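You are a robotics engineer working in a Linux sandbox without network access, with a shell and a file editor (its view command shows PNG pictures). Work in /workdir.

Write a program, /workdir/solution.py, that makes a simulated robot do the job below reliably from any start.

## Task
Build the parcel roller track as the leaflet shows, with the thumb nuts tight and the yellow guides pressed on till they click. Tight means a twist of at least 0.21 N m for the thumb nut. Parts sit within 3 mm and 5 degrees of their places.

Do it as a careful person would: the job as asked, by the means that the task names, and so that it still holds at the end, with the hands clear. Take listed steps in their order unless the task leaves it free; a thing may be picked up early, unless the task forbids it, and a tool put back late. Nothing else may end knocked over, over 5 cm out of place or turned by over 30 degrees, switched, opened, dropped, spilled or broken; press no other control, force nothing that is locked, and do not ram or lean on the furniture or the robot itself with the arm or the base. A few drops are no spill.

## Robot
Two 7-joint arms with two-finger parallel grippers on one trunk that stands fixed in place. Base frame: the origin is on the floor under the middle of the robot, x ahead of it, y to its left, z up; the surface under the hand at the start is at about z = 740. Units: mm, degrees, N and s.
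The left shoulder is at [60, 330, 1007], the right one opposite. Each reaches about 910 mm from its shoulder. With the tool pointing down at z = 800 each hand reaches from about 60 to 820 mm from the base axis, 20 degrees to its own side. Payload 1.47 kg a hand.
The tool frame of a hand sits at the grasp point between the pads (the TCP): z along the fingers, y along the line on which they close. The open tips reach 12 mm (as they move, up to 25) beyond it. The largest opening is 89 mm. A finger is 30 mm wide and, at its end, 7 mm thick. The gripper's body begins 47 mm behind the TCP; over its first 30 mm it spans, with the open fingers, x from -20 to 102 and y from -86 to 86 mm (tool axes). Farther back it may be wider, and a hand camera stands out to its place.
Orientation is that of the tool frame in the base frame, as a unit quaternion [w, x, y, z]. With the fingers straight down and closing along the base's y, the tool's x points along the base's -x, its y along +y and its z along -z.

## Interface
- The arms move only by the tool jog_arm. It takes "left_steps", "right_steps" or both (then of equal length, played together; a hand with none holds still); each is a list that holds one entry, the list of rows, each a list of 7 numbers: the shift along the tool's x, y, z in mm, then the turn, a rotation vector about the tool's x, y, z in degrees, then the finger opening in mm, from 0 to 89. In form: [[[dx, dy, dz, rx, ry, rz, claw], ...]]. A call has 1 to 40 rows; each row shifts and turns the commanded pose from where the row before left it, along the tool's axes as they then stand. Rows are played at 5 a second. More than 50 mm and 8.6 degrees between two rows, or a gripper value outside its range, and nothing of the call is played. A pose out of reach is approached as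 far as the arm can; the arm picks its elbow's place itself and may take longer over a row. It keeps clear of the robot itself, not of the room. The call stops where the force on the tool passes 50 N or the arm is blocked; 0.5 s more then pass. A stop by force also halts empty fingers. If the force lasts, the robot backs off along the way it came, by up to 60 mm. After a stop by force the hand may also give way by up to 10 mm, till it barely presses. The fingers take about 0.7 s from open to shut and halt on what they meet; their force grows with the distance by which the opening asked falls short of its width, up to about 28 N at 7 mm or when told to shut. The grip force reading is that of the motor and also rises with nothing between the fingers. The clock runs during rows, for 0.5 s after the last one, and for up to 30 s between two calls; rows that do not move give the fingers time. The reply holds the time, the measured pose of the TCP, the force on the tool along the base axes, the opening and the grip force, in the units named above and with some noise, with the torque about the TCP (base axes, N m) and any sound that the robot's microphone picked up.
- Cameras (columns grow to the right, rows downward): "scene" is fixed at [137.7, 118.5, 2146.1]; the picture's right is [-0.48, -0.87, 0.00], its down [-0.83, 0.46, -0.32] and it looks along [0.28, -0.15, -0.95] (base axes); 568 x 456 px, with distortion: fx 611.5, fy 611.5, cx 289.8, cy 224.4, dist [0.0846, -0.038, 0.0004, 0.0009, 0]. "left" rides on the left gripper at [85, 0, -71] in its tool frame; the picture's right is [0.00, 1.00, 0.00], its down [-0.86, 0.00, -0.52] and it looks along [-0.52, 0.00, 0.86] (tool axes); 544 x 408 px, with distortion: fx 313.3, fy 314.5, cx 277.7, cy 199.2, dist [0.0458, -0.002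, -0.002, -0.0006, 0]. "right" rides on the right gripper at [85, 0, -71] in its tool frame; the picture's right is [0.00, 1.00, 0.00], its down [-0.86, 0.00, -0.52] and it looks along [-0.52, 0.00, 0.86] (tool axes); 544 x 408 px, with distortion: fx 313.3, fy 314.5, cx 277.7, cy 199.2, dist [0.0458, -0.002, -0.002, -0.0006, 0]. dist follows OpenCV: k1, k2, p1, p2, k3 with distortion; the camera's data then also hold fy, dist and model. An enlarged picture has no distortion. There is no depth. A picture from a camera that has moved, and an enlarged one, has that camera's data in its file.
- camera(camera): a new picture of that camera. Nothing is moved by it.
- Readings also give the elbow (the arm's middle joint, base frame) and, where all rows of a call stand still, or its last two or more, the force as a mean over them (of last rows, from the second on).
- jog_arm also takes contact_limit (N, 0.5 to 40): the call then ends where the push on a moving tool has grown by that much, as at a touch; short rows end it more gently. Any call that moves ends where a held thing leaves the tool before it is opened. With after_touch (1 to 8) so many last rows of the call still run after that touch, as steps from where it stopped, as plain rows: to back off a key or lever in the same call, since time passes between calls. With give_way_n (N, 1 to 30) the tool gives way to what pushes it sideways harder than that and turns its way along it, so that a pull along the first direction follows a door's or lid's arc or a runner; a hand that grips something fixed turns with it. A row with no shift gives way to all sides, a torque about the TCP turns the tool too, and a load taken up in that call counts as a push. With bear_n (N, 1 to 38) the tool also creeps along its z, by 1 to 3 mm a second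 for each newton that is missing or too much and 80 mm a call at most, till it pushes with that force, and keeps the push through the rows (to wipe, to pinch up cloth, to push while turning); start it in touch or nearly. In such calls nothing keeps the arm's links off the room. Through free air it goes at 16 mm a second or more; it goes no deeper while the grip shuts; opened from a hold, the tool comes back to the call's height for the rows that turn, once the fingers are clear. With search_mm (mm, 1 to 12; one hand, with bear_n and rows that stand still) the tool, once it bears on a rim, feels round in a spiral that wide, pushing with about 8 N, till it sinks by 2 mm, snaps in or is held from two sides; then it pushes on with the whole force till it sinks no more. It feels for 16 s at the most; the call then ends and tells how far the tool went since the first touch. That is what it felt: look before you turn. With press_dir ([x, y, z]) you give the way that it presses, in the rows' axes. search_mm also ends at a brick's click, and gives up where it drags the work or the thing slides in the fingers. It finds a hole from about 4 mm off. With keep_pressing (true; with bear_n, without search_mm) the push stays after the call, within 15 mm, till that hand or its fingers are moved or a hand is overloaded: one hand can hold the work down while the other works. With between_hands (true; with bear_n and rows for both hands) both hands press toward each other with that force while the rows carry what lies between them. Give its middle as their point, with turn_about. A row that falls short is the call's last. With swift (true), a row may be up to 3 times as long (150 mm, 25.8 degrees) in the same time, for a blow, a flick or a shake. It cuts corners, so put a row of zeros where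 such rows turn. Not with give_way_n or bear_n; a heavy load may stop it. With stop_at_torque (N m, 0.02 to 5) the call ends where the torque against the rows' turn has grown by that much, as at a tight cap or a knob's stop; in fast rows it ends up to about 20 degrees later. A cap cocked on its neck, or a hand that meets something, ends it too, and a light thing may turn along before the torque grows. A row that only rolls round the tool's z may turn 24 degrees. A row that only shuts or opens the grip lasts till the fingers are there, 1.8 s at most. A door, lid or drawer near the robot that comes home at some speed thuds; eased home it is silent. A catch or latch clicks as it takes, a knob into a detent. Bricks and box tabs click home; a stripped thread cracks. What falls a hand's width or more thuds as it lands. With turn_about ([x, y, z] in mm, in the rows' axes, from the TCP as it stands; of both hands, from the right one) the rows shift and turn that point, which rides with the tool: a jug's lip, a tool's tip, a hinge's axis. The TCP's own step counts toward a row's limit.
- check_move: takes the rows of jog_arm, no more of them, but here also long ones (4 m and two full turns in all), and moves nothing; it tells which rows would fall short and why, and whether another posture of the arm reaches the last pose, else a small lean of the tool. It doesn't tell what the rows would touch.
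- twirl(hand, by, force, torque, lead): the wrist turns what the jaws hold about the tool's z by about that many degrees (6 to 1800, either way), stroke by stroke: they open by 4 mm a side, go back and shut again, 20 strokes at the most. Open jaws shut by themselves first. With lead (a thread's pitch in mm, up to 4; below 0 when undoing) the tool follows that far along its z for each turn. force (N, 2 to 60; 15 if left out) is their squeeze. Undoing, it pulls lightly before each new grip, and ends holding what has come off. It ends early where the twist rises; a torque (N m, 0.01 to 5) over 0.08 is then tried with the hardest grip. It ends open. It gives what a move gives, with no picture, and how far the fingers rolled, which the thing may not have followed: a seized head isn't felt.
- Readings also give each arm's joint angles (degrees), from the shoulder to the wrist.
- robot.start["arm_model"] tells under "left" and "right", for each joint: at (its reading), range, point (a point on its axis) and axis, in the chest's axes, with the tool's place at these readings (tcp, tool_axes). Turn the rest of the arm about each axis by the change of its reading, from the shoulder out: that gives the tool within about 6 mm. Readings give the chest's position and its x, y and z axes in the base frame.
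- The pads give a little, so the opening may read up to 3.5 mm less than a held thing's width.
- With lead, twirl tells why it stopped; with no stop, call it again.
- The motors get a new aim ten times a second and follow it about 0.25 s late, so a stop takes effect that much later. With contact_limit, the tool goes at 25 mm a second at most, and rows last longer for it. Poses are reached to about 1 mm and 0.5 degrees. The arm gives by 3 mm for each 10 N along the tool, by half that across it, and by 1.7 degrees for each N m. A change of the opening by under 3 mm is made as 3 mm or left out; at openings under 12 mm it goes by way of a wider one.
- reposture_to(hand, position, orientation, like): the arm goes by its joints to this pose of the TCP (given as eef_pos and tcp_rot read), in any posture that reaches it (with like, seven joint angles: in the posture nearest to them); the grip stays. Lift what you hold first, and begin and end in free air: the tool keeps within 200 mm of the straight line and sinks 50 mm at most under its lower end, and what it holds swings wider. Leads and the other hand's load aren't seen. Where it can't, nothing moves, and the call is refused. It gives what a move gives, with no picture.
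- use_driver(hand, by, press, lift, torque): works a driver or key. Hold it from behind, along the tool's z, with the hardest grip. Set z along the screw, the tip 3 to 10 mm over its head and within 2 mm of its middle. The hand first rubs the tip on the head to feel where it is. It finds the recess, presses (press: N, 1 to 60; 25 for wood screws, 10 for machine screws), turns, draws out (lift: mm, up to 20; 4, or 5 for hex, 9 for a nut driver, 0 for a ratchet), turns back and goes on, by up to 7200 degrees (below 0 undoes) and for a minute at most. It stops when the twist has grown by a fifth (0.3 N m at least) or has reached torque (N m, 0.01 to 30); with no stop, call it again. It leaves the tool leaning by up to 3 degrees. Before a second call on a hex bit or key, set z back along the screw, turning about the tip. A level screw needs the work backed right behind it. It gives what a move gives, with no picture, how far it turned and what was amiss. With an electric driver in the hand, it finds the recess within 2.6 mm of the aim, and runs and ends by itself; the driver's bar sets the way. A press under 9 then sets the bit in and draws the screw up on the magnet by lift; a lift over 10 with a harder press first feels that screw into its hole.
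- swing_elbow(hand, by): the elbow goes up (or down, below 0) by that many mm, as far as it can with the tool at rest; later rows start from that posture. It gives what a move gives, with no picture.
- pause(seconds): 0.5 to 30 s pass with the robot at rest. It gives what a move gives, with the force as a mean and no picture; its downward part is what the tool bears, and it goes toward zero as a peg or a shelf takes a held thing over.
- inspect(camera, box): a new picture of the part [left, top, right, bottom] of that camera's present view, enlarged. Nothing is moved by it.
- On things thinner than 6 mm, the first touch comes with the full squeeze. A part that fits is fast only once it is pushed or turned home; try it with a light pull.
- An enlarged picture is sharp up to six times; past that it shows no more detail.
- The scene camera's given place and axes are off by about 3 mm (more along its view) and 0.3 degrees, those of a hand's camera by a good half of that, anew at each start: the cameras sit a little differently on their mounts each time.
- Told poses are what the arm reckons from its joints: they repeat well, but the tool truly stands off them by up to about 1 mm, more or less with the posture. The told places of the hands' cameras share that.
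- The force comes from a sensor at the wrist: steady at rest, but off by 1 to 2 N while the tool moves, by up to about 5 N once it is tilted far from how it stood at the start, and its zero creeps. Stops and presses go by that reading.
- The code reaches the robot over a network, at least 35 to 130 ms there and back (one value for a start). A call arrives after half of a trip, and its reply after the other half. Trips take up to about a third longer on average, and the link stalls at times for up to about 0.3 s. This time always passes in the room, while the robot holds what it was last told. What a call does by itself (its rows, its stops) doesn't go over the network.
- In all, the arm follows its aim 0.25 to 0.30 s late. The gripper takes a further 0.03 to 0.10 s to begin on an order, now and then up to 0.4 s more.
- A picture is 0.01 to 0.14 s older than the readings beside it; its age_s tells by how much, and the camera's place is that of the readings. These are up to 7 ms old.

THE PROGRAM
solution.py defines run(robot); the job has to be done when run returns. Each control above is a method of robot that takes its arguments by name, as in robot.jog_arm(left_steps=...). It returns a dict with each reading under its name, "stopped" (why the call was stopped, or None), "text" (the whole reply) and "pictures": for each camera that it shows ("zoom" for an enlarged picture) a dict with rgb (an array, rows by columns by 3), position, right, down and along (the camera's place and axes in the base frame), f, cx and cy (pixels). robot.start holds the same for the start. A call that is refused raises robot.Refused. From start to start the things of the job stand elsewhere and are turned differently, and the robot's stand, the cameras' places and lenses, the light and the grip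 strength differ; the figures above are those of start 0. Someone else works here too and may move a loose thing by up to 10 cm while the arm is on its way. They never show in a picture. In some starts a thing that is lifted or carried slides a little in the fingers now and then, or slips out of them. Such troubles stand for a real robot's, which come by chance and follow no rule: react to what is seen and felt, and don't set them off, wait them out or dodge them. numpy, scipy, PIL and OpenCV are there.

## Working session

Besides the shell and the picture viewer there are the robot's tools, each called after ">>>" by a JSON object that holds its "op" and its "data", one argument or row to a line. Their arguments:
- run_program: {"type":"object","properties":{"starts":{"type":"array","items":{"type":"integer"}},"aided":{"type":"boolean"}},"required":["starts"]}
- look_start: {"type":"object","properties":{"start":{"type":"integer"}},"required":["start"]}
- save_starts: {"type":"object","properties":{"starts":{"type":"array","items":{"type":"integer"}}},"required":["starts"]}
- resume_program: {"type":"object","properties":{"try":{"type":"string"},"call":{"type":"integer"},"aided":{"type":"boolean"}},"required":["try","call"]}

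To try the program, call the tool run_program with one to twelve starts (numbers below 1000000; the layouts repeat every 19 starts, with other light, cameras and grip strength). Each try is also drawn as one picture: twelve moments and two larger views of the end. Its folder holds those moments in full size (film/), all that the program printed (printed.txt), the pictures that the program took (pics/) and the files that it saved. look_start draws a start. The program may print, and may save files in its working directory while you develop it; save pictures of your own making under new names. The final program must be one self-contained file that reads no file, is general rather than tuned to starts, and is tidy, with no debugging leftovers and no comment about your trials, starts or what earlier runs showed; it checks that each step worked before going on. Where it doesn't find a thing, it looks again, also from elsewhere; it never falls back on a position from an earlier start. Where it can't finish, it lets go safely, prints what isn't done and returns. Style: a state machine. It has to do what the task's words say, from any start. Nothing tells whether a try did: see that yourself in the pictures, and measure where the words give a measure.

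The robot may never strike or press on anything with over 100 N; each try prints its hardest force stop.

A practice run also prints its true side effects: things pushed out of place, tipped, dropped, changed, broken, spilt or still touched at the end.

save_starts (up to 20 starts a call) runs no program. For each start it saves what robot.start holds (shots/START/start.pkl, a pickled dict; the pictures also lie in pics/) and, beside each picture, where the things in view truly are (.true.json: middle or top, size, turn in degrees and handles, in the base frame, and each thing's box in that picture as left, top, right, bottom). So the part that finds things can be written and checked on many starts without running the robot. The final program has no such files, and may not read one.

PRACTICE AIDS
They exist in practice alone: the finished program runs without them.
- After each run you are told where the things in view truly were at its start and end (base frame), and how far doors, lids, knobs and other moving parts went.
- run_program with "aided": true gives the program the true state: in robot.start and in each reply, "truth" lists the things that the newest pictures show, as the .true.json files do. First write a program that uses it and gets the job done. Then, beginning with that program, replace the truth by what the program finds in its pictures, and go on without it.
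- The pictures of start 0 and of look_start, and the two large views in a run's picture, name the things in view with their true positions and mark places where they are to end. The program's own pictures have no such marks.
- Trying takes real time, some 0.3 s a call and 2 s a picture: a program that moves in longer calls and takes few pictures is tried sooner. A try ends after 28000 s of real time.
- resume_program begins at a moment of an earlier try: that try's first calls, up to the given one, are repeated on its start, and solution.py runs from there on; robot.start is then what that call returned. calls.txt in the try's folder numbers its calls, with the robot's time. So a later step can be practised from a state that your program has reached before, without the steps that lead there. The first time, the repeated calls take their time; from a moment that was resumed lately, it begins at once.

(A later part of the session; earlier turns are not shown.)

```bash
cd /workdir/dev/src; cat 30_survey.py 40_arm.py
```

```text
# --------------------------------------------------------------------------------------------
# Vision: finding things anywhere on the table
# --------------------------------------------------------------------------------------------

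def stitch(whole, tiles, zoom=2.6):
    """One large view without distortion, from enlarged parts of the picture whole."""
    height, width = (round(zoom * size) for size in whole["rgb"].shape[:2])
    f, cx, cy = zoom * whole["f"], zoom * whole["cx"], zoom * whole["cy"]
    total, weight = np.zeros((height, width, 3), np.float32), np.zeros((height, width), np.float32)
    for tile in tiles:
        scale = f / tile["f"]
        warp = np.array([[scale, 0, cx - 0.5 - scale * (tile["cx"] - 0.5)],
                         [0, scale, cy - 0.5 - scale * (tile["cy"] - 0.5)]])
        inside = np.pad(np.ones(np.subtract(tile["rgb"].shape[:2], 20), np.uint8), 10)
        fade = cv2.warpAffine(cv2.distanceTransform(inside, cv2.DIST_L1, 3), warp, (width, height))
        total += cv2.warpAffine(tile["rgb"], warp, (width, height)) * fade[..., None]
        weight += fade
    view = View({**tiles[0], "rgb": total / weight.clip(min=1e-3)[..., None],
                 "f": f, "fy": f, "cx": cx, "cy": cy})
    view.blind[weight < 1] = 1
    return view


def bar_candidates(view, paint, bar, centre, ranges, count):
    """Poses where the view, seen from above, looks like a bar of this paint; the best first."""
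    length, width, height = bar
    cell = 2.0 if width < 100 else 5.0
    xs, ys = (np.arange(low, high, cell) for low, high in ranges)
    corner = shift(*centre[:2, 3], height) @ turn(z=heading_of(centre[:3, 0])) @ shift(xs[0], ys[0])
    uv = view.pixel(place(corner, np.dstack([*np.meshgrid(xs - xs[0], ys - ys[0]),
                                             np.zeros((len(ys), len(xs)))])))
    seen = view.shows(uv)
    layers = sample(np.ascontiguousarray(view.paints[..., paint]), uv) * seen
    if paint == METAL:
        layers = np.dstack([layers, edge_field(sample(view.rgb, uv)) * seen[..., None]])
    long, wide = round(length / cell), round(width / cell)
    side = math.ceil(math.hypot(len(xs), len(ys)))
    best, best_angle = np.zeros(seen.shape, np.float32), np.zeros(seen.shape)
    for angle in np.arange(0, 180, 180 / round(long * 0.7) if length > width else 180):
        warp = cv2.getRotationMatrix2D((len(xs) / 2, len(ys) / 2), angle, 1.0)
        warp[:, 2] += (side - len(xs)) / 2, (side - len(ys)) / 2
        turned = cv2.warpAffine(layers, warp, (side, side))
        if paint == METAL:
            double = math.radians(2 * angle)
            across = turned[..., 1] * math.cos(double) + turned[..., 2] * math.sin(double)
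            sides = cv2.dilate(cv2.blur(-across, (long, 1)), np.ones((3, 1)))
            ends = cv2.dilate(cv2.blur(across, (1, wide)), np.ones((1, 3)))
            score = cv2.blur(turned[..., 0], (long, wide)) * sum(
                np.roll(edge, way * (size // 2), axis).clip(min=0) / 4
                for edge, size, axis in ((sides, wide, 0), (ends, long, 1)) for way in (-1, 1))
        else:
            inner = cv2.boxFilter(turned, -1, (long, wide), normalize=False)
            outer = cv2.boxFilter(turned, -1, (long + 12, wide + 12), normalize=False)
            score = inner / (long * wide) - 0.5 * (outer - inner) / (12 * (long + wide + 12))
        score = cv2.warpAffine(score, warp, seen.shape[::-1], flags=cv2.WARP_INVERSE_MAP)
        best_angle[score > best] = angle
        best = np.maximum(best, score)
    found = []
    while len(found) < count and best.max() > 0.2:
        row, column = np.unravel_index(best.argmax(), best.shape)
        found.append(corner @ shift(column * cell, row * cell) @ turn(z=best_angle[row, column]))
        spot = ((float(column), float(row)), (max(long / 2, 12), max(wide, 10)), best_angle[row, column])
        cv2.fillConvexPoly(best, cv2.boxPoints(spot).round().astype(np.int32), 0.0)
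    return found


def find_bed(view):
    """The bed's pose in a view of the whole table, or None."""
    fits = []
    for pose in bar_candidates(view, BLUE, (*BED.size[:2], BED_Z), np.eye(4),
                               ((300, 1050), (-600, 600)), 2):
        for way in (0, 180):
            rough = search(view, BED, pose @ turn(z=way), (15, 15, 0, 0, 0, 4))
            fits.append(refine([view], BED, rough, (10, 10, 5, 0.05, 0.05, 3)))
    best = max(fits, key=lambda fit: fit.match, default=None)
    return best.pose if best and best.match > 0.3 else None


LEVEL_SPREAD = (10, 10, 0.05, 0.05, 0.05, 10)
FREE_SPREAD = (10, 10, 4, 0.3, 2, 10)


def fit_resting(view, kind, guess, table, close_up):
    """The part that rests near the guessed pose, and its fit. In a close-up it may lie aslant."""
    others, eye, results = table.assembly(), view.pose[:3, 3], []
    for lie in kind.lies:
        swing = 16 if not kind.is_long else math.degrees(30 / lie.shape.size[0])
        for way, slant in itertools.product(lie.ways, (0, 12) if close_up else (0,)):
            start = table.rested(lie, guess @ turn(z=way))
            sight = guess[:3, 3] - eye
            start[:2, 3] += (start[2, 3] - guess[2, 3]) * sight[:2] / sight[2]
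            rough = search(view, lie.shape, start, (18, 14, 1.5 * slant, 0, slant, swing), others)
            fit = refine([view], lie.shape, rough, FREE_SPREAD if slant else LEVEL_SPREAD, others)
            doubt = 0.005 * slant + 0.05 * (lie is not kind.upright)
            doubt += slant and table.is_sunk(lie.shape, fit.pose)
            results.append((fit.match - doubt, Part(kind, lie, fit.pose), fit))
    return max(results, key=lambda result: result[0])[1:]


def fit_closely(views, part, table):
    """The part as several close views show it; level on what is under it unless they differ."""
    others = table.assembly()
    fit = refine(views, part.lie.shape, part.pose, FREE_SPREAD, others)
    level = table.rested(part.lie, fit.pose)
    sag = abs(level[2, 3] - fit.pose[2, 3]) + abs(fit.pose[2, 0]) * part.lie.shape.high[0]
    if sag < 7 or table.is_sunk(part.lie.shape, fit.pose):
        fit = refine(views, part.lie.shape, level, LEVEL_SPREAD, others)
    return way_up(views, replace(part, pose=fit.pose))


def way_up(views, part):
    """A guide with the lie that its upper face shows: plain, with its channel or with its seam."""
    if part.kind is not GUIDE:
        return part
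    upright, on_side, upside_down = GUIDE.lies
    ys = np.arange(-6.5, 6.6, 0.5)
    face = block(np.arange(-110, 111, 5), ys, part.lie.shape.high[2:]).reshape(-1, len(ys), 3)
    lines = [sample(view.rgb, uv)[view.shows(uv).all(axis=1), :, :2].sum(axis=2)
             for view in views for uv in [view.pixel(place(part.pose, face))]]
    lines = np.vstack(lines)
    if not len(lines):
        return part
    profile = np.median(lines / lines.max(axis=1, keepdims=True).clip(min=1.0), axis=0)
    if part.lie is on_side:
        seam_on_left = profile[ys > 3].min() < profile[ys < -3].min()
        return replace(part, pose=part.pose @ turn(z=0 if seam_on_left else 180))
    return replace(part, lie=upside_down if np.ptp(profile[np.abs(ys) <= 4]) > 0.1 else upright)


def paint_out_assembly(view, table):
    """Keeps what is laid already from being taken for a loose part."""
    for (shape, pose), paint in itertools.product(table.assembly(), (METAL, BLACK, YELLOW, RED)):
        bodies = [place(pose, solid.corners) for solid in shape.solids if solid.paint == paint]
        view.paints[view.mask(bodies) > 0, paint] = 0.0


def find_parts(view, table, phantoms):
    """The loose parts still to be laid that the view shows.

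    What is found is painted out, so that it is not taken for something else. phantoms holds
    parts that a closer look did not bear out.
    """
    paint_out_assembly(view, table)
    found = []
    for kind in (GUIDE, STOP, RAIL, NUT, ROLLER):
        wanted, rated = len(table.empty_slots(kind)), []
        for guess in bar_candidates(view, kind.paint, kind.bar, table.room, TABLE_RANGES,
                                    2 * wanted + 3) if wanted else ():
            part, fit = fit_resting(view, kind, guess, table, False)
            printed = within(LEAFLET_RANGES, place(invert(table.room), part.pose[:3, 3]))
            doubts = printed + sum(p.kind is kind and apart(p.pose, part.pose) < 15 for p in phantoms)
            if fit.amount > 10:
                rated.append((fit.match * 0.5 ** doubts, part))
        chosen = []
        for sureness, part in sorted(rated, key=lambda entry: -entry[0]):
            if sureness > 0.2 and len(chosen) < wanted and not any(clash(part, p) for p in chosen):
                chosen.append(part)
                view.paints[view.mask([place(part.pose, part.lie.shape.corners)]) > 0] = 0.0
        found += chosen
    return found


def clash(a, b):
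    """Whether two parts would have to be in the same place."""
    offset = place(invert(b.pose), a.pose[:3, 3])
    return bool(np.all(np.abs(offset[:2]) < 0.75 * b.lie.shape.size[:2]))
# --------------------------------------------------------------------------------------------
# Arms
# --------------------------------------------------------------------------------------------

DOWN = turn(x=180)
WIDE_OPEN = 89.0
ARM_STRETCH, WRIST_OFFSET, WRIST_TO_TCP, ROLL_LIMIT = 640.0, 76.0, 247.0, 150.0
GIVE_DOWN, GIVE_ACROSS = 0.4, 0.15      # mm per N
PARK_JOINTS = [-30, -10, 0, 130, 0, 60, 0]


class Trouble(Exception):
    """A step did not work; the job has to look at the table again."""


def tool_pose(position, heading, lean=0.0):
    """Fingers down and the camera toward heading; lean tips the fingers toward the camera's side."""
    return shift(*position) @ turn(z=heading) @ DOWN @ turn(y=lean)


class Arm:
    """One arm with its gripper and camera. aim is the pose last commanded."""

    def __init__(self, robot, side):
        self.robot, self.side, self.reading = robot, side, robot.start
        chest = make_pose(robot.start["chest position"], np.transpose(robot.start["chest axes"]))
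        self.shoulder = place(chest, robot.start["arm_model"][side]["point"][0])
        outward = math.copysign(1.0, self.shoulder[1])
        self.park_pose = tool_pose(self.shoulder + (200, 190 * outward, -7), 30 * outward)
        self.aim, self.opening = self.pose, self.width
        self.mount_fix, self.clicks = None, 0
        self.lens = self.view_of(robot.start["pictures"][side])

    @property
    def pose(self):
        w, x, y, z = self.reading[self.side + "_tcp_rot"]
        return make_pose(self.reading[self.side + "_eef_pos"],
                         Rotation.from_quat([x, y, z, w]).as_matrix())

    @property
    def width(self):
        return float(self.reading[self.side + "_width"])

    @property
    def force(self):
        return np.array(self.reading[self.side + "_contact_force"], float)

    @property
    def torque(self):
        return np.array(self.reading[self.side + "_wrist_torque"], float)

    @property
    def parked(self):
        return apart(self.aim, self.park_pose) < 20

    @property
    def grips(self):
        """Whether the fingers are shut on something."""
        return self.opening == 0 and self.width > 3

    def azimuth(self, point):
        return heading_of(point - self.shoulder)

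    def slack(self, tool):
        """By how many mm the pose lies within reach; below 0 it does not."""
        wrist = tool[:3, 3] - WRIST_TO_TCP * tool[:3, 2] - self.shoulder
        x, y, z = wrist @ tool[:3, :3]
        if abs(math.degrees(math.atan2(y, x))) > ROLL_LIMIT:
            return -100.0
        return ARM_STRETCH - math.hypot(z, math.hypot(x, y) - WRIST_OFFSET)

    def strain(self, tool):
        """A cost for working at the pose and just above it; infinite out of reach."""
        slack = min(self.slack(tool), self.slack(raised(tool, 50)) + 4)
        if slack < 5:
            return math.inf
        return max(30 - slack, 0) / 15 + abs(wrap(heading_of(tool[:3, 0]) - self.azimuth(tool[:3, 3]))) / 120

    def path(self, start, end, shares):
        """Poses on the line from start to end; the camera swings round the far side of the wrist."""
        ends = []
        for pose in (start, end):
            axis = np.cross((0, 0, -1), pose[:3, 2])
            angle = math.degrees(math.atan2(np.linalg.norm(axis), -pose[2, 2]))
            tilt = axis * angle / max(np.linalg.norm(axis), 1e-12)
            outward = self.azimuth(pose[:3, 3])
            heading = outward + wrap(heading_of((turn(*-tilt) @ pose)[:3, 0]) - outward)
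            ends.append(np.r_[pose[:3, 3], tilt, heading])
        return [twist(mix[:6]) @ turn(z=mix[6]) @ DOWN
                for mix in (ends[0] + share * (ends[1] - ends[0]) for share in shares)]

    def eased(self, start, end, step):
        """One pose per row, at most step apart, that starts and ends gently."""
        coarse = self.path(start, end, np.linspace(0, 1, 9))
        swing = sum(np.linalg.norm(untwist(invert(a) @ b)[3:]) for a, b in zip(coarse, coarse[1:]))
        needed = max(apart(start, end) / step, swing / 7.8)
        for count in itertools.count(1):
            rank = np.arange(1, count + 1)
            sizes = np.minimum(0.4 * np.minimum(rank, rank[::-1]), 1.0)
            if sizes.sum() >= needed:
                return self.path(start, end, sizes.cumsum() / sizes.sum())

    def rows_to(self, poses, opening=None):
        """The rows that lead through the poses; they become the aim."""
        self.opening = self.opening if opening is None else float(opening)
        rows = []
        for pose in poses:
            rows.append([*untwist(invert(self.aim) @ pose).round(5).tolist(), self.opening])
            self.aim = pose
        return rows

    def play(self, rows, **options):
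        """Plays the rows. Returns whether a touch that was asked for ended them."""
        for first in range(0, len(rows), 40):
            steps = {self.side + "_steps": [rows[first:first + 40]]}
            self.reading = self.robot.jog_arm(**steps, **options)
            self.clicks += bool(re.search("heard.*(snap|click)", self.reading["text"]))
            why = self.reading["stopped"]
            if why and options and "as was asked" in why:
                return True
            if why:
                self.aim = self.pose
                raise Trouble(f"the {self.side} arm stopped: {why}")
        return False

    def move(self, *stations, opening=None, step=45.0):
        """Goes through free air by way of the stations. The fingers move once it has left the first."""
        rows = []
        for station in stations:
            if not np.allclose(station, self.aim):
                rows += self.rows_to([*self.eased(self.aim, station, step), station])
            self.opening = self.opening if opening is None else float(opening)
        self.play(rows or self.rows_to([self.aim] * 2))
        miss = untwist(invert(self.aim) @ self.pose)
        if np.linalg.norm(miss[:3]) > 6 or np.linalg.norm(miss[3:]) > 3:
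            self.aim = self.pose
            raise Trouble(f"the {self.side} arm fell short")
        self.aim = self.aim @ twist(miss * (1.0 if np.linalg.norm(miss[:3]) > 1.8 else 0.2))

    def feel(self, offset, limit, step=3.0):
        """Shifts the tool by offset until something pushes back. Returns whether it did."""
        start, offset = self.aim, np.asarray(offset, float)
        count = math.ceil(np.linalg.norm(offset) / step)
        rows = self.rows_to([shift(*offset * k / count) @ start for k in range(1, count + 1)])
        touched = self.play(rows, contact_limit=limit)
        if touched:
            gone = (self.pose[:3, 3] - start[:3, 3]) @ offset / (offset @ offset)
            self.aim = shift(*offset * gone) @ start
        return touched

    def press(self, force):
        """From a touch, pushes down up to this force or till it clicks, and eases off again."""
        idle, clicks = self.force, self.clicks
        for _ in range(25):
            push = self.force - idle
            if self.clicks > clicks or push[2] >= force:
                break
            down = np.clip(GIVE_DOWN * (force - push[2]), 1.5, 4.0)
            self.play(self.rows_to([shift(*GIVE_ACROSS * push[:2], -down) @ self.aim] * 3))
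        self.play(self.rows_to([*self.eased(self.aim, self.pose, 20), self.pose]))

    def set_fingers(self, opening):
        self.play(self.rows_to([self.aim] * 2, opening))

    def reposture(self, pose):
        x, y, z, w = Rotation.from_matrix(pose[:3, :3]).as_quat().tolist()
        self.reading = self.robot.reposture_to(hand=self.side, position=pose[:3, 3].tolist(),
                                               orientation=[w, x, y, z], like=PARK_JOINTS)
        self.aim = pose if apart(pose, self.pose) < 3 else self.pose

    def view_of(self, picture):
        """The picture as a view, with the camera's mount corrected and the fingers masked."""
        view = View(picture)
        if self.mount_fix is not None:
            view.pose = view.pose @ self.mount_fix
        view.blind = view.mask([place(self.pose, corners) for corners in finger_blocks(self.width)])
        return view

    def look(self):
        picture = self.robot.camera(camera=self.side)["pictures"][self.side]
        if self.mount_fix is None and self.width > WIDE_OPEN - 1:
            self.calibrate(View(picture))
        return self.view_of(picture)

    def calibrate(self, view):
        """Finds how the camera truly sits from where it sees the wide open fingers."""
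        nominal = self.pose @ CAMERA_TILT
        rough = search(view, OPEN_FINGER_TIPS, nominal, (6, 6, 6, 0, 0, 0))
        fit = refine([view], OPEN_FINGER_TIPS, rough, (4, 4, 4, 0.05, 0.05, 0.2), prior=nominal)
        if fit.match > 0.55:
            self.mount_fix = invert(view.pose) @ nominal @ invert(fit.pose) @ view.pose

    def viewpoint(self, corners, heading):
        """The best tool pose from which the camera sees all the corners, or None."""
        centre, found = corners.mean(axis=0), []
        outward = self.azimuth(centre)
        for way, lean, distance in itertools.product(
                (outward, *(heading + 45 * k for k in range(-4, 4))),
                (0, 15, 30, 45), (170, 210, 250, 300, 360)):
            tool = tool_pose((0, 0, 0), way, lean)
            camera = tool @ CAMERA_IN_TOOL
            ray = camera[:3, :3] @ (0, -0.1, 1)
            tool[:3, 3] = centre - distance * ray - camera[:3, 3]
            self.lens.pose = tool @ CAMERA_IN_TOOL
            if (tool[2, 3] > 850 and self.slack(tool) > 3
                    and self.lens.shows(self.lens.pixel(corners), 14).all()):
                cost = distance / 100 + abs(wrap(way - heading)) / 45 + abs(lean - 10) / 25
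                found.append((cost, tool))
        return min(found, key=lambda entry: entry[0])[1] if found else None


def scene_view(robot):
    """The scene camera's whole picture, put together from enlarged parts."""
    whole = robot.camera(camera="scene")["pictures"]["scene"]
    height, width = whole["rgb"].shape[:2]
    boxes = [[round(left * width), round(top * height),
              round((left + 0.375) * width), round((top + 0.375) * height)]
             for left, top in itertools.product((0.0, 0.3125, 0.625), repeat=2)]
    return stitch(whole, [robot.inspect(camera="scene", box=box)["pictures"]["zoom"] for box in boxes])
```

```bash
cd /workdir/dev/src; cat 50_plan.py
```

```text
# --------------------------------------------------------------------------------------------
# Planning
# --------------------------------------------------------------------------------------------

LEANS = (0, 10, -10, 20, -20, 30, 45, 60)
RELEASE_GAP = 6.0                       # by which the fingers open to let go
MEETING = shift(450, 0, 950)            # where one hand passes a part to the other
STROKE, THREAD_PITCH = 70.0, 1.25


@dataclass
class Plan:
    """How an arm takes a part, and where the part is to go."""
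    arm: Arm
    part: Part
    grip: np.ndarray        # the tool's pose
    goal: np.ndarray        # the part's pose
    cost: float
    opening: float = WIDE_OPEN

    @property
    def held(self):
        return invert(self.grip) @ self.part.pose


def tilt_of(tool):
    return angle_between(tool[:3, 2], (0, 0, -1))


def grip_pose(lie, pose, spot, flip=0, lean=0):
    """The tool's pose that grips a part at a spot along its x."""
    inset = 5.0
    return (pose @ shift(spot, 0, lie.shape.high[2] - lie.depth + inset) @ turn(z=flip) @ DOWN
            @ turn(y=lean) @ shift(z=inset - tip_reach(lie.width)))


def unrolled(pose):
    """The pose turned about its x until its y is level."""
    return pose @ turn(x=-math.degrees(math.atan2(pose[2, 1], pose[2, 2])))


def grips(arm, part):
    """The ways in which the arm can grip the part, as plans without a goal."""
    lie = part.lie
    for way in range(0, 180, 30) if lie.is_round else (0,):
        turned = replace(part, pose=unrolled(part.pose @ turn(z=way)))
        for spot, flip, lean in itertools.product(lie.spots, (0, 180), LEANS):
            grip = grip_pose(lie, turned.pose, spot, flip, lean)
            cost = arm.strain(grip) + abs(spot) / 30 + abs(lean) / 15 + 0.5 * arm.parked
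            if cost < math.inf:
                yield Plan(arm, turned, grip, None, cost)


def make_room(plan, things, goal_things=None):
    """Sets the plan's opening and lifts its grip so that the hand is clear. Returns whether it is."""
    lie, lean = plan.part.lie, math.asin(min(1.0, abs(plan.held[2, 0])))
    for plan.opening in lie.width + np.array((20.0, 13.0, 8.0)):
        hands = np.vstack([hand_points(plan.opening), hand_points(lie.width)])
        lift = max(0.0, overlap(things, place(plan.grip, hands), 1.0))
        if goal_things:
            hand = place(plan.goal @ invert(plan.held), hand_points(lie.width + RELEASE_GAP))
            lift = max(lift, overlap(goal_things, hand, 0.5) / max(goal_rise(plan), 1e-3))
        grip = raised(plan.grip, lift)
        own = overlap([(lie.shape, plan.part.pose)], place(grip, hand_points(plan.opening)), 0.0)
        if lift <= 15 * math.sin(lean) + 2 and own <= 0:
            plan.grip, plan.cost = grip, plan.cost + lift / 4
            return True
    return False


def goal_rise(plan):
    """How much higher the hand stands at the goal for each mm that it grips higher."""
    return float(plan.goal[2, :3] @ plan.part.pose[2, :3])


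def cheapest(plans, is_clear, tries=150):
    """The cheapest of the plans that is clear. The test may add to a plan's cost."""
    best = None
    for plan in sorted(plans, key=lambda plan: plan.cost)[:tries]:
        if best and plan.cost >= best.cost:
            break
        if is_clear(plan) and (not best or plan.cost < best.cost):
            best = plan
    return best


def carry_cost(arm, grip, tool):
    if tilt_of(tool) > 50:
        return math.inf
    return arm.strain(tool) + tilt_of(tool) / 30 + angle_between(grip[:3, 0], tool[:3, 0]) / 180


def plan_carry(arms, part, goals, table):
    """The best plan that takes the part to one of the goals, which are (cost, pose) pairs."""
    plans = []
    for plan in (plan for arm in arms for plan in grips(arm, part)):
        to_tool = invert(plan.held)
        for cost, goal in goals:
            cost += plan.cost + carry_cost(plan.arm, plan.grip, goal @ to_tool)
            if cost < math.inf:
                plans.append(replace(plan, goal=goal, cost=cost))
    things = table.things(but=part)
    return cheapest(plans, lambda plan: make_room(plan, things, things))


def slot_goals(table, slot):
    """The poses in which a part may be brought to the slot; a long one may come a little rolled."""
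    seat = table.bed @ table.seat(slot)
    ways = range(0, 360, 30) if slot.kind is NUT else (0, 180)
    rolls = (0, 3, -3, 6, -6, 9, -9, 12, -12) if slot.kind.is_long else (0,)
    return [(abs(roll) / 2.5, raised(seat, slot.kind.proud) @ turn(z=way) @ turn(x=roll))
            for way in ways for roll in rolls]


def mat_goals(table, part, tipped=False, count=8):
    """Poses on free spots of the mat, near where both arms reach. tipped stands the part's x up."""
    shape, goals = part.lie.shape, []
    reach = shape.size.max() / 2
    half = (reach + 8, 40) if part.kind.is_long else (reach + 25, reach + 25)
    room = block(*(np.linspace(-h, h, round(h / 3)) for h in half), (0.5,))
    foot = room[[0, -1]].clip(-100, 100)
    height = shape.high[0 if tipped else 2]
    things = table.things(but=part)
    spots = [(apart(spot, MEETING @ shift(z=-200)) / 100 + way / 30, spot) for x, y, way in
             itertools.product(range(-400, 401, 15), range(-190, 100, 20), (0, 90))
             for spot in [table.room @ shift(x, y, MAT_Z - BED_Z) @ turn(z=way)]]
    for cost, spot in sorted(spots, key=lambda entry: entry[0]):
        on_mat = all(within(MAT_RANGES, point) for point in place(invert(table.room) @ spot, foot))
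        if on_mat and overlap(things, place(spot, room), 0.0) <= 0:
            goals += [(cost, raised(spot, height) @ turn(z=way) @ turn(y=-90 * tipped))
                      for way in ((0, 180) if part.kind.is_long else range(0, 360, 45))]
            count -= 1
        if not count:
            break
    return goals


def plan_set_down(arm, part, held, goals, table):
    """The best of the goals for a part that is in the hand already, or None."""
    plans = [Plan(arm, part, goal @ invert(held), goal, cost + carry_cost(arm, arm.aim, goal @ invert(held)))
             for cost, goal in goals]
    hand, things = hand_points(round(part.lie.width + RELEASE_GAP)), table.things()
    best = cheapest([plan for plan in plans if plan.cost < math.inf],
                    lambda plan: overlap(things, place(plan.grip, hand), 0.0) < 1.5)
    return best.goal if best else None


def taker_grip(part, pose, spot):
    """The upright pose of a part held at the meeting, and the other hand's grip beside spot."""
    upright = pose @ turn(x=part.lie.roll)
    along = (pose @ shift(spot))[:3, 3] - pose[:3, 3]
    spot = -math.copysign(75, along @ upright[:3, 0])
    return upright, grip_pose(part.kind.upright, upright, spot, 0 if upright[0, 0] > 0 else 180)


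def plan_turn_over(arms, part, table):
    """The best plan by which one hand offers a long part so that the other gets it upright."""
    plans = []
    for giver, taker in (arms, arms[::-1]):
        roll = -math.copysign(part.lie.roll / 2, giver.shoulder[1])
        for plan, way in itertools.product(grips(giver, part), (0, 180)):
            goal = MEETING @ turn(x=roll) @ turn(z=way)
            offer, spot = goal @ invert(plan.held), invert(plan.held)[0, 3]
            upright, take = taker_grip(part, goal, spot)
            if (abs(spot) > 54 and upright[2, 2] > -0.1 and offer[0, 0] > 0.9
                    and min(giver.slack(offer), taker.slack(take)) > 20):
                plans.append(replace(plan, goal=goal, cost=plan.cost - abs(spot) / 20))
    things = table.things(but=part)
    return cheapest(plans, lambda plan: make_room(plan, things))


def plan_stroke(arms, point, table, slot):
    """The arm and the tool's pose, in mid stroke, for turning a nut that is gripped at point.

    The fingers close across the rail; where the reach is short the tool leans outward.
    """
    plans = []
    for arm, way, tilt in itertools.product(arms, (0, 180), (0, 4, 8, 12, 16)):
        outward = turn(z=arm.azimuth(point))
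        tool = (shift(*point) @ outward @ turn(y=-tilt) @ invert(outward)
                @ turn(z=heading_of(table.bed[:3, 0]) + way) @ DOWN @ shift(z=-21.3))
        strain = max(arm.strain(tool @ turn(z=end * STROKE / 2)) for end in (-1, 1))
        if strain < math.inf:
            plans.append(Plan(arm, None, tool, None, strain + tilt / 4 + arm.parked))
    things = table.things(but=slot)
    return cheapest(plans, lambda plan: overlap(things, place(plan.grip, hand_points(42)), 0.0) <= 0)


def plan_press(arms, point, table, slot):
    """The arm and the tool's pose for pressing on point with the tips of the shut fingers."""
    plans = []
    for arm, lean in itertools.product(arms, (0, 10, 20, 30, 40)):
        tool = tool_pose(point, arm.azimuth(point), lean) @ shift(14 * (lean > 0), 0, -tip_reach(0))
        if arm.strain(tool) < math.inf:
            plans.append(Plan(arm, None, tool, None, arm.strain(tool) + lean / 10 + arm.parked))
    things = table.things(but=slot)
    return cheapest(plans, lambda plan: overlap(things, place(plan.grip, hand_points(0)), 0.0) <= 0)


def route(arm, target, points, things, margin, level=0.0):
    """Stations up, across and down, as low as lets the tool's points pass over the things."""
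    level = max(level, min(arm.aim[2, 3], target[2, 3]))
    count = 3 + round(apart(arm.aim, target) / 12 + angle_between(arm.aim[:3, 0], target[:3, 0]) / 5)
    while True:
        ends = [raised(pose, max(0.0, level - pose[2, 3])) for pose in (arm.aim, target)]
        swept = np.vstack([place(pose, points) for pose in arm.path(*ends, np.linspace(0, 1, count))])
        lift = overlap(things, swept, margin)
        if lift <= 0:
            return [*ends, target]
        level += lift + 1


def peck_offsets(kind):
    """Small offsets from a place at which to feel for it, the nearest first."""
    steps = {tuple(np.multiply(k, np.sign(kind.pecks))) for k in itertools.product(range(-2, 3), repeat=3)}
    nearest = sorted(steps, key=lambda k: (np.square(k) @ (0.8, 0.9, 1), k))[:13]
    return [shift(x, y) @ turn(z=angle) for x, y, angle in np.multiply(nearest, kind.pecks)]
```

```bash
cd /workdir/dev/src; cat 60_job.py
```

```text
# --------------------------------------------------------------------------------------------
# The job
# --------------------------------------------------------------------------------------------

MOST_TROUBLES, MOST_TRIES, MOST_STROKES = 20, 12, 42
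SEEN, PLAINLY_SEEN = 0.27, 0.37     # how well a model has to match a picture
TOUCH = 3.0                 # N
TIGHT = 0.27                # N m, with a margin over the 0.21 asked for
TORQUE_RISE = 0.0045         # N m per degree, once a thumb nut bears on its rail
GUIDE_PUSH, STOP_PUSH = 34.0, 24.0


class State(Enum):
    FIND_BED = auto()       # find the bed, and with it the mat
    SURVEY = auto()         # find the loose parts
    CHOOSE = auto()         # take the next place in the leaflet's order, and a part for it
    LOOK = auto()           # look at that part closely
    APPROACH = auto()       # plan, and bring the open hand over it
    GRIP = auto()
    TURN_OVER = auto()      # pass a long part that lay the wrong way up to the other hand
    SET_DOWN = auto()       # put it on the mat, to take it anew
    PLACE = auto()          # bring it to its place and feel it in
    CHECK = auto()          # see that it sits there
    TIGHTEN = auto()
    PRESS = auto()
    REVIEW = auto()         # look over the whole track after a step of the leaflet
    RECOVER = auto()        # let go and get clear after a trouble
    END = auto()


def squared(held):
    """A part's pose in the tool frame once the pads have centred and aligned it."""
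    x = held[:3, 0] * (1, 0, 1) / math.hypot(held[0, 0], held[2, 0])
    y = np.array([0.0, math.copysign(1.0, held[1, 1]), 0.0])
    return make_pose(held[:3, 3] * (1, 0, 1), np.c_[x, y, np.cross(x, y)])


class Job:
    """The state machine. Each state is the method of its name, and returns the next state."""

    def __init__(self, robot):
        self.robot = robot
        self.arms = [Arm(robot, side) for side in ("right", "left")]
        self.arm = self.arms[0]         # the one at work; the other is parked
        self.table, self.bed_known = None, False
        self.scene, self.scene_fix = None, np.eye(4)
        self.slot = self.part = self.plan = self.close_up = self.after_grip = None
        self.held = None                # the pose of self.part in the tool frame while it is held
        self.phantoms, self.reviewed, self.remarks = [], set(), []
        self.troubles = self.clicks_at_grip = 0

    def run(self):
        state = State.FIND_BED
        while state is not State.END:
            state = self.step(state)
        slots = self.table.slots if self.table else make_slots()
        left = [f"{slot.kind.name} (place {number}) is not fitted"
                for number, slot in enumerate(slots, 1) if not slot.done] + self.remarks
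        print("Not done: " + "; ".join(left) if left else "The roller track is built.")

    def step(self, state):
        try:
            return getattr(self, state.name.lower())()
        except (Trouble, self.robot.Refused) as trouble:
            print(f"Trouble in {state.name}: {trouble}")
            self.troubles += 1
            for arm in self.arms:
                if not isinstance(trouble, Trouble):
                    arm.aim = arm.pose
            if self.troubles > MOST_TROUBLES + 3:
                return State.END
            carrying = self.held is not None and self.arm.grips
            return State.SET_DOWN if carrying and state is not State.SET_DOWN else State.RECOVER

    # ---- moving and looking ----

    def go(self, arm, target, opening=None):
        """Takes the arm and its load to the target, over all that is in the way."""
        if arm is not self.arm:
            self.park()
            self.arm = arm
        things = self.table.things() if self.table else []
        points = np.vstack([hand_points(round(width)) for width in (arm.width, opening or arm.width)])
        if self.held is None:
            level = 870 if math.dist(arm.aim[:2, 3], target[:2, 3]) > 120 else 0
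            arm.move(*route(arm, target, points, things, 12, level), opening=opening)
        else:
            points = np.vstack([points, place(self.held, self.part.lie.shape.skin)])
            arm.move(*route(arm, target, points, things, 9), step=30)

    def park(self):
        if not self.arm.parked:
            self.go(self.arm, self.arm.park_pose, WIDE_OPEN)

    def view_of(self, corners, arm, heading=None):
        """A hand camera's view of the corners; that arm's if it can get there."""
        for arm in sorted(self.arms, key=lambda other: other is not arm):
            way = heading_of(arm.aim[:3, 0]) if heading is None else heading
            tool = arm.viewpoint(corners, way)
            if tool is not None:
                self.go(arm, tool, WIDE_OPEN)
                return arm.look()
        raise Trouble("no hand camera can see the place")

    def nearer_arm(self, point):
        return min(self.arms, key=lambda arm: math.dist(arm.shoulder, point))

    def overviews(self):
        """Views of the table: the scene camera's, then the hand cameras' patch by patch."""
        if self.scene is None:
            if self.table:
                self.park()
            for arm in self.arms:
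                arm.reposture(arm.park_pose)
            self.scene = scene_view(self.robot)
            self.scene.pose = self.scene_fix @ self.scene.pose
        yield self.scene
        for y, x in itertools.product((-480, -160, 160, 480), (470, 700)):
            patch = place(shift(x, y, MAT_Z), block((-110, 110), (-150, 150), (0,)))
            arm = self.nearer_arm(patch.mean(axis=0))
            if arm.viewpoint(patch, 0) is not None:
                yield self.view_of(patch, arm, 0)

    def locate_track(self, view, reach=5):
        """Updates the bed's pose from a hand camera's view of it and its rails."""
        table = self.table
        others = table.laid(NUT, ROLLER, GUIDE, STOP)
        if self.held is not None:
            others.append((self.part.lie.shape, self.arm.pose @ self.held))
        prior = shift(*table.bed[:2, 3], BED_Z) @ turn(z=heading_of(table.bed[:3, 0]))
        rough = search(view, table.track, prior, (reach, reach, 0, 0, 0, reach / 4), others)
        spread = (reach / 3, reach / 3, 0.7, 0.01, 0.01, reach / 12)
        fit = refine([view], table.track, rough, spread, others, prior)
        self.bed_known = fit.match > SEEN
        if not self.bed_known:
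            raise Trouble("the bed is not where it was")
        table.bed = fit.pose

    def locate_held(self, view):
        """Updates how the part sits in the fingers, where it may have slid or swung.

        Returns whether the view shows it there.
        """
        lie, tool, fits = self.part.lie, self.arm.pose, []
        along = 0 if self.part.kind is GUIDE else 12
        spread = (along / 4 or 0.02, 0.3, 1, 0.05, 1, 0.2)
        for way in lie.ways if lie.is_round else (0,):
            kept = refine([view], lie.shape, tool @ self.held @ turn(z=way), spread)
            rough = search(view, lie.shape, kept.pose, (along, 0, 12, 0, 10, 0))
            slid = refine([view], lie.shape, rough, spread)
            fits += [(kept.match + 0.1, kept, way), (slid.match, slid, way)]
        _, fit, way = max(fits, key=lambda entry: entry[0])
        if fit.match > PLAINLY_SEEN:
            self.held = invert(tool) @ fit.pose @ turn(z=-way)
        return fit.match > PLAINLY_SEEN

    def locate_laid(self, view, slot):
        """The pose, in the bed's frame, in which the view shows the slot's part; or None."""
        table, shape = self.table, slot.kind.upright.shape
        others, expected = table.assembly(but=slot), table.bed @ slot.found
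        rough = search(view, shape, expected, (6, 6, 0, 0, 0, 30 if slot.kind is NUT else 2), others)
        fit = refine([view], shape, rough, (1, 1, 1, 0.1, 1, 10), others, expected)
        return invert(table.bed) @ fit.pose if fit.match > SEEN else None

    def make_plan(self):
        """How to take the part, and the state that follows the grip."""
        part, table = self.part, self.table
        if part.lie is part.kind.upright:
            plan, after = plan_carry(self.arms, part, slot_goals(table, self.slot), table), State.PLACE
        elif part.kind.is_long:
            plan, after = plan_turn_over(self.arms, part, table), State.TURN_OVER
        else:
            plan, after = plan_carry(self.arms, part, mat_goals(table, part, True), table), State.SET_DOWN
        if plan is None:
            plan, after = plan_carry(self.arms, part, mat_goals(table, part), table), State.SET_DOWN
        return plan, after

    def update_part(self, part):
        self.table.loose = [part] + [other for other in self.table.loose if other is not self.part
                                     and not (other.kind is part.kind and clash(other, part))]
        self.part = part

    def let_go(self):
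        self.arm.set_fingers(round(self.part.lie.width + RELEASE_GAP))
        self.held = None

    def finish_slot(self):
        kind, self.slot.done = self.slot.kind, True
        if kind in self.reviewed or not all(slot.done for slot in self.table.slots_of(kind)):
            return State.CHOOSE
        return State.REVIEW

    # ---- states ----

    def find_bed(self):
        self.scene = None
        view, seen = next(((view, pose) for view in self.overviews()
                           for pose in [find_bed(view)] if pose is not None), (None, None))
        if seen is None:
            raise Trouble("the bed is nowhere to be seen")
        first = self.table is None
        if first:
            self.table = Table(shift(*seen[:2, 3], BED_Z) @ turn(z=heading_of(seen[:3, 0])))
        self.table.bed = seen
        self.locate_track(self.view_of(place(seen, BED.box), self.arm, 0), reach=12)
        if first:
            self.table.room = raised(self.table.bed, BED_Z - self.table.bed[2, 3])
        if view is self.scene:
            fix = self.table.bed @ invert(seen)
            self.scene_fix, view.pose = fix @ self.scene_fix, fix @ view.pose
        return State.SURVEY

    def survey(self):
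        table, found = self.table, []
        wanted = next((slot.kind for slot in table.slots if slot.found is None), None)
        for view in self.overviews():
            self.scene = None
            found += [part for part in find_parts(view, table, self.phantoms)
                      if not any(clash(part, other) for other in found)]
            table.loose = list(found)
            if wanted is None or any(part.kind is wanted for part in found):
                return State.CHOOSE
        self.phantoms, self.troubles = [], self.troubles + MOST_TROUBLES // 3
        raise Trouble(f"no {wanted.name} is to be seen")

    def choose(self):
        table = self.table
        self.slot = next((slot for slot in table.slots if not slot.done), None)
        if self.slot is None or self.slot.tries >= MOST_TRIES:
            self.park()
            return State.END
        self.slot.tries += 1
        if self.slot.found is not None:
            return State.CHECK
        parts = [part for part in table.loose if part.kind is self.slot.kind]
        if not parts:
            return State.SURVEY
        distances = [[apart(part.pose, table.bed @ slot.home) ** 2 for part in parts]
                     for slot in table.empty_slots(self.slot.kind)[:len(parts)]]
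        self.part = parts[linear_sum_assignment(distances)[1][0]]
        return State.LOOK

    def look(self):
        guess, kind, table = self.part, self.part.kind, self.table
        plan, _ = self.make_plan()
        arm = plan.arm if plan else self.nearer_arm(guess.pose[:3, 3])
        heading = heading_of(plan.grip[:3, 0]) if plan else 0
        view = self.view_of(place(guess.pose, guess.lie.shape.box), arm, heading)
        part, fit = fit_resting(view, kind, guess.pose, table, True)
        if fit.match < PLAINLY_SEEN:
            paint_out_assembly(view, table)
            for pose in bar_candidates(view, kind.paint, kind.bar, guess.pose, [(-240, 240)] * 2, 3):
                part, fit = max((part, fit), fit_resting(view, kind, pose, table, True),
                                key=lambda result: result[1].match)
        if fit.match < SEEN:
            self.phantoms.append(guess)
            raise Trouble(f"the {kind.name} is not where it seemed to be")
        self.close_up = view
        self.update_part(fit_closely([view], part, table))
        return State.APPROACH if apart(part.pose, guess.pose) < 25 else State.CHOOSE

    def approach(self):
        part = self.part
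        plan, self.after_grip = self.make_plan()
        if plan is None:
            self.phantoms.append(part)
            raise Trouble(f"no hand can get at the {part.kind.name}")
        self.go(plan.arm, raised(plan.grip, part.lie.depth + 40), plan.opening)
        view, shape, others = plan.arm.look(), part.lie.shape, self.table.assembly()
        rough = search(view, shape, part.pose, (0 if part.kind is GUIDE else 5, 5, 0, 0, 0, 2), others)
        fit = refine([view], shape, rough, (0.1 if part.kind is GUIDE else 5, *LEVEL_SPREAD[1:]), others)
        if fit.match < SEEN:
            return State.CHOOSE
        self.update_part(fit_closely([self.close_up, view], replace(part, pose=fit.pose), self.table))
        if self.part.lie is not part.lie or apart(self.part.pose, part.pose) > 6:
            return State.CHOOSE
        moved = unrolled(self.part.pose) @ invert(unrolled(part.pose))
        if part.lie.is_round or angle_between(moved[:3, 0], (1, 0, 0)) > 90:
            moved = shift(*self.part.pose[:3, 3] - part.pose[:3, 3])
        self.plan = replace(plan, grip=moved @ plan.grip, part=replace(plan.part, pose=moved @ plan.part.pose))
        return State.GRIP

    def grip(self):
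        arm, plan, part = self.arm, self.plan, self.part
        above = part.lie.depth + 5
        arm.move(raised(plan.grip, above))
        if arm.feel((0, 0, -above), TOUCH + 1, step=4) and arm.pose[2, 3] > plan.grip[2, 3] + 4:
            raise Trouble(f"the fingers met something on their way to the {part.kind.name}")
        arm.set_fingers(0)
        if not -4.5 < arm.width - part.lie.width < 3:
            width = arm.width
            arm.set_fingers(plan.opening)
            raise Trouble(f"the fingers shut to {width} mm on the {part.kind.name}")
        self.held = squared(invert(arm.pose) @ plan.part.pose)
        self.clicks_at_grip = sum(arm.clicks for arm in self.arms)
        self.table.loose.remove(part)
        if part.kind is ROLLER:
            self.table.chocks.append(levelled(part.pose))
        return self.after_grip

    def turn_over(self):
        giver, part = self.arm, self.part
        taker = next(arm for arm in self.arms if arm is not giver)
        offer = self.plan.goal @ invert(self.held)
        giver.move(raised(giver.aim, 70), step=30)
        giver.move(offer, step=30)
        if not self.locate_held(giver.look()):
            raise Trouble(f"the {part.kind.name} is not in the fingers as it was")
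        upright, take = taker_grip(part, giver.pose @ self.held, invert(self.held)[0, 3])
        ready = take @ shift(z=-70)
        try:
            taker.move(ready, opening=45)
            taker.move(take @ shift(z=-30))
            if taker.feel(30 * take[:3, 2], TOUCH + 1):
                raise Trouble(f"the other hand bumped into the {part.kind.name}")
            taker.set_fingers(0)
            if not -4.5 < taker.width - part.kind.upright.width < 3:
                raise Trouble(f"the other hand missed the {part.kind.name}")
        except Trouble:
            taker.set_fingers(45)
            taker.move(ready, taker.park_pose)
            raise
        self.part, self.arm = Part(part.kind, part.kind.upright, upright), taker
        self.held, self.plan = squared(invert(taker.pose) @ upright), None
        giver.set_fingers(50)
        giver.move(giver.aim @ shift(z=-70), giver.park_pose)
        return State.SET_DOWN

    def set_down(self):
        arm, part, table = self.arm, self.part, self.table
        tipped = self.plan is not None and abs(self.plan.goal[2, 0]) > 0.9
        goal = plan_set_down(arm, part, self.held, mat_goals(table, part, tipped), table)
        if goal is None:
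            raise Trouble(f"there is no room to set the {part.kind.name} down")
        self.go(arm, raised(goal, 25) @ invert(self.held))
        above = 8 if self.locate_held(arm.look()) else 25
        arm.move(raised(goal, above) @ invert(self.held))
        arm.feel((0, 0, -above - 12), TOUCH, step=2)
        self.let_go()
        table.loose.append(Part(part.kind, part.kind.upright, goal @ turn(y=90)) if tipped
                           else replace(part, pose=goal))
        arm.move(raised(arm.aim, 45))
        return State.CHOOSE if self.bed_known else State.FIND_BED

    def place(self):
        arm, slot, table, kind = self.arm, self.slot, self.table, self.slot.kind
        in_bed = invert(table.bed) @ self.plan.goal
        leeway = 3.2 + kind.upright.shape.high[1] * abs(in_bed[2, 1]) * (kind is not ROLLER)
        self.go(arm, raised(self.plan.goal, kind.entry + 10) @ invert(self.held))
        for peck in peck_offsets(kind):
            view = arm.look()
            if not self.locate_held(view):
                raise Trouble(f"the {kind.name} is not in the fingers as it was")
            self.locate_track(view)
            tool = table.bed @ in_bed @ peck @ invert(self.held)
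            hand = place(tool, hand_points(round(kind.upright.width + RELEASE_GAP)))
            if arm.slack(tool) < 0 or overlap(table.things(), hand, 0.0) > 2:
                raise Trouble(f"the {kind.name} has slid too far in the fingers")
            arm.move(raised(tool, kind.entry + 4), step=20)
            touched = arm.feel((0, 0, -kind.entry - 8), TOUCH, step=2)
            if touched and kind is STOP:
                arm.press(STOP_PUSH)
            if touched and arm.pose[2, 3] - tool[2, 3] < leeway:
                self.let_go()
                slot.found = raised(table.seat(slot), kind.proud)
                return State.CHECK
            arm.move(raised(arm.aim, tool[2, 3] + kind.entry + 10 - arm.aim[2, 3]), step=20)
        raise Trouble(f"the {kind.name} does not go into its place")

    def check(self):
        slot, table, kind = self.slot, self.table, self.slot.kind
        shape = kind.upright.shape
        view = self.view_of(place(table.bed @ slot.found, shape.box), self.arm)
        self.locate_track(view)
        found = self.locate_laid(view, slot)
        if found is not None:
            sideways, high, angle = table.misfit(slot, found)
            fits = sideways < 2.3 and high < kind.proud + 3.3 and angle < (2 if kind.is_long else 6)
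        if found is None or not (fits or (slot.engaged and sideways < 6)):
            print(f"The {kind.name} does not sit in its place; it is taken again.")
            table.record(slot, None)
            slot.engaged = False
            return State.SURVEY
        table.record(slot, found)
        if kind is NUT:
            return State.TIGHTEN
        return State.PRESS if kind in (GUIDE, STOP) else self.finish_slot()

    def tighten(self):
        slot, table = self.slot, self.table
        height = float(np.clip(slot.found[2, 3] - slot.home[2, 3], 0, NUT.proud))
        point = place(table.bed @ slot.home, (0, 0, NUT.upright.shape.high[2] - 7 + height))
        plan = plan_stroke(self.arms, point, table, slot)
        if plan is None:
            raise Trouble("no hand can turn the thumb nut")
        arm, middle, opening = plan.arm, plan.grip, 42
        self.go(arm, raised(middle @ turn(z=-STROKE / 2), 25), opening)
        if arm.feel((0, 0, -25), TOUCH + 1, step=4):
            raise Trouble("the fingers met something on their way to the thumb nut")
        arm.set_fingers(opening)
        idle_force, idle_torque, slot.engaged = arm.force, arm.torque, True
        stroke, turned, strokes = STROKE, 0.0, 0
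        while strokes < MOST_STROKES:
            rows = []
            for _ in range(3 if height > 1.5 else 1):
                sink = min(height, THREAD_PITCH * stroke / 360)
                height, middle, strokes = height - sink, raised(middle, -sink), strokes + 1
                arc = [middle @ turn(z=angle) for angle in np.linspace(0, stroke, 4) - STROKE / 2]
                back = [middle @ turn(z=angle) for angle in np.linspace(turned, 0, 4)[1:] - STROKE / 2]
                rows += arm.rows_to([arm.aim, *back], opening) + arm.rows_to([*arc, arc[-1]], 0)
                turned = stroke
            arm.play(rows + arm.rows_to([arm.aim]))
            if not -4.5 < arm.width - NUT.upright.width < 5:
                raise Trouble("the thumb nut is not between the fingers")
            force = arm.force - idle_force
            torque = (arm.torque - idle_torque + np.cross(arm.pose[:3, 3] - point, force) / 1000)[2]
            if torque >= TIGHT:
                arm.set_fingers(opening)
                slot.found = slot.home
                return self.finish_slot()
            stroke = min(STROKE, (TIGHT + 0.1 - torque) / TORQUE_RISE + 8)
            middle = shift(*GIVE_ACROSS / 2 * force[:2]) @ middle
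        raise Trouble("the thumb nut does not get tight")

    def press(self):
        slot, table, kind = self.slot, self.table, self.slot.kind
        top = place(table.bed @ slot.found, (0, 0, kind.upright.shape.high[2]))
        plan = plan_press(self.arms, top, table, slot)
        if plan is None:
            raise Trouble(f"no hand can press on the {kind.name}")
        arm, slot.engaged = plan.arm, True
        self.go(arm, raised(plan.grip, 20), 0)
        if not arm.feel((0, 0, -30), TOUCH, step=2):
            raise Trouble(f"the {kind.name} is not under the fingers")
        arm.press(GUIDE_PUSH if kind is GUIDE else STOP_PUSH)
        high = arm.pose[2, 3] - plan.grip[2, 3] + slot.found[2, 3] - slot.home[2, 3]
        arm.move(raised(arm.aim, 25))
        if high > 2.8 or (kind is GUIDE and sum(arm.clicks for arm in self.arms) == self.clicks_at_grip):
            raise Trouble(f"the {kind.name} has not gone home")
        slot.found = raised(slot.found, slot.home[2, 3] - slot.found[2, 3])
        return self.finish_slot()

    def review(self):
        table, kind = self.table, self.slot.kind
        view = self.view_of(place(table.bed, BED.box), self.arm, 0)
        self.locate_track(view)
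        self.reviewed.add(kind)
        self.remarks = []
        for slot in table.slots:
            if slot.found is not None:
                found = self.locate_laid(view, slot)
                sideways, high, angle = table.misfit(slot, found) if found is not None else [math.inf] * 3
                if sideways < 3 and high < 3 and angle < 5:
                    if slot.kind is RAIL and kind is NUT:
                        table.record(slot, found)
                elif slot.kind is kind:
                    slot.done = False
                else:
                    self.remarks.append(f"a {slot.kind.name} may have left its place")
        return State.CHOOSE

    def recover(self):
        arm, self.scene = self.arm, None
        if self.held is not None and arm.grips:
            arm.feel((0, 0, TABLE_Z - arm.aim[2, 3]), TOUCH, step=4)
        self.held = None
        arm.set_fingers(min(round(arm.width + RELEASE_GAP), WIDE_OPEN))
        self.park()
        if self.troubles > MOST_TROUBLES:
            return State.END
        return State.SURVEY if self.bed_known else State.FIND_BED


def run(robot):
    Job(robot).run()
```

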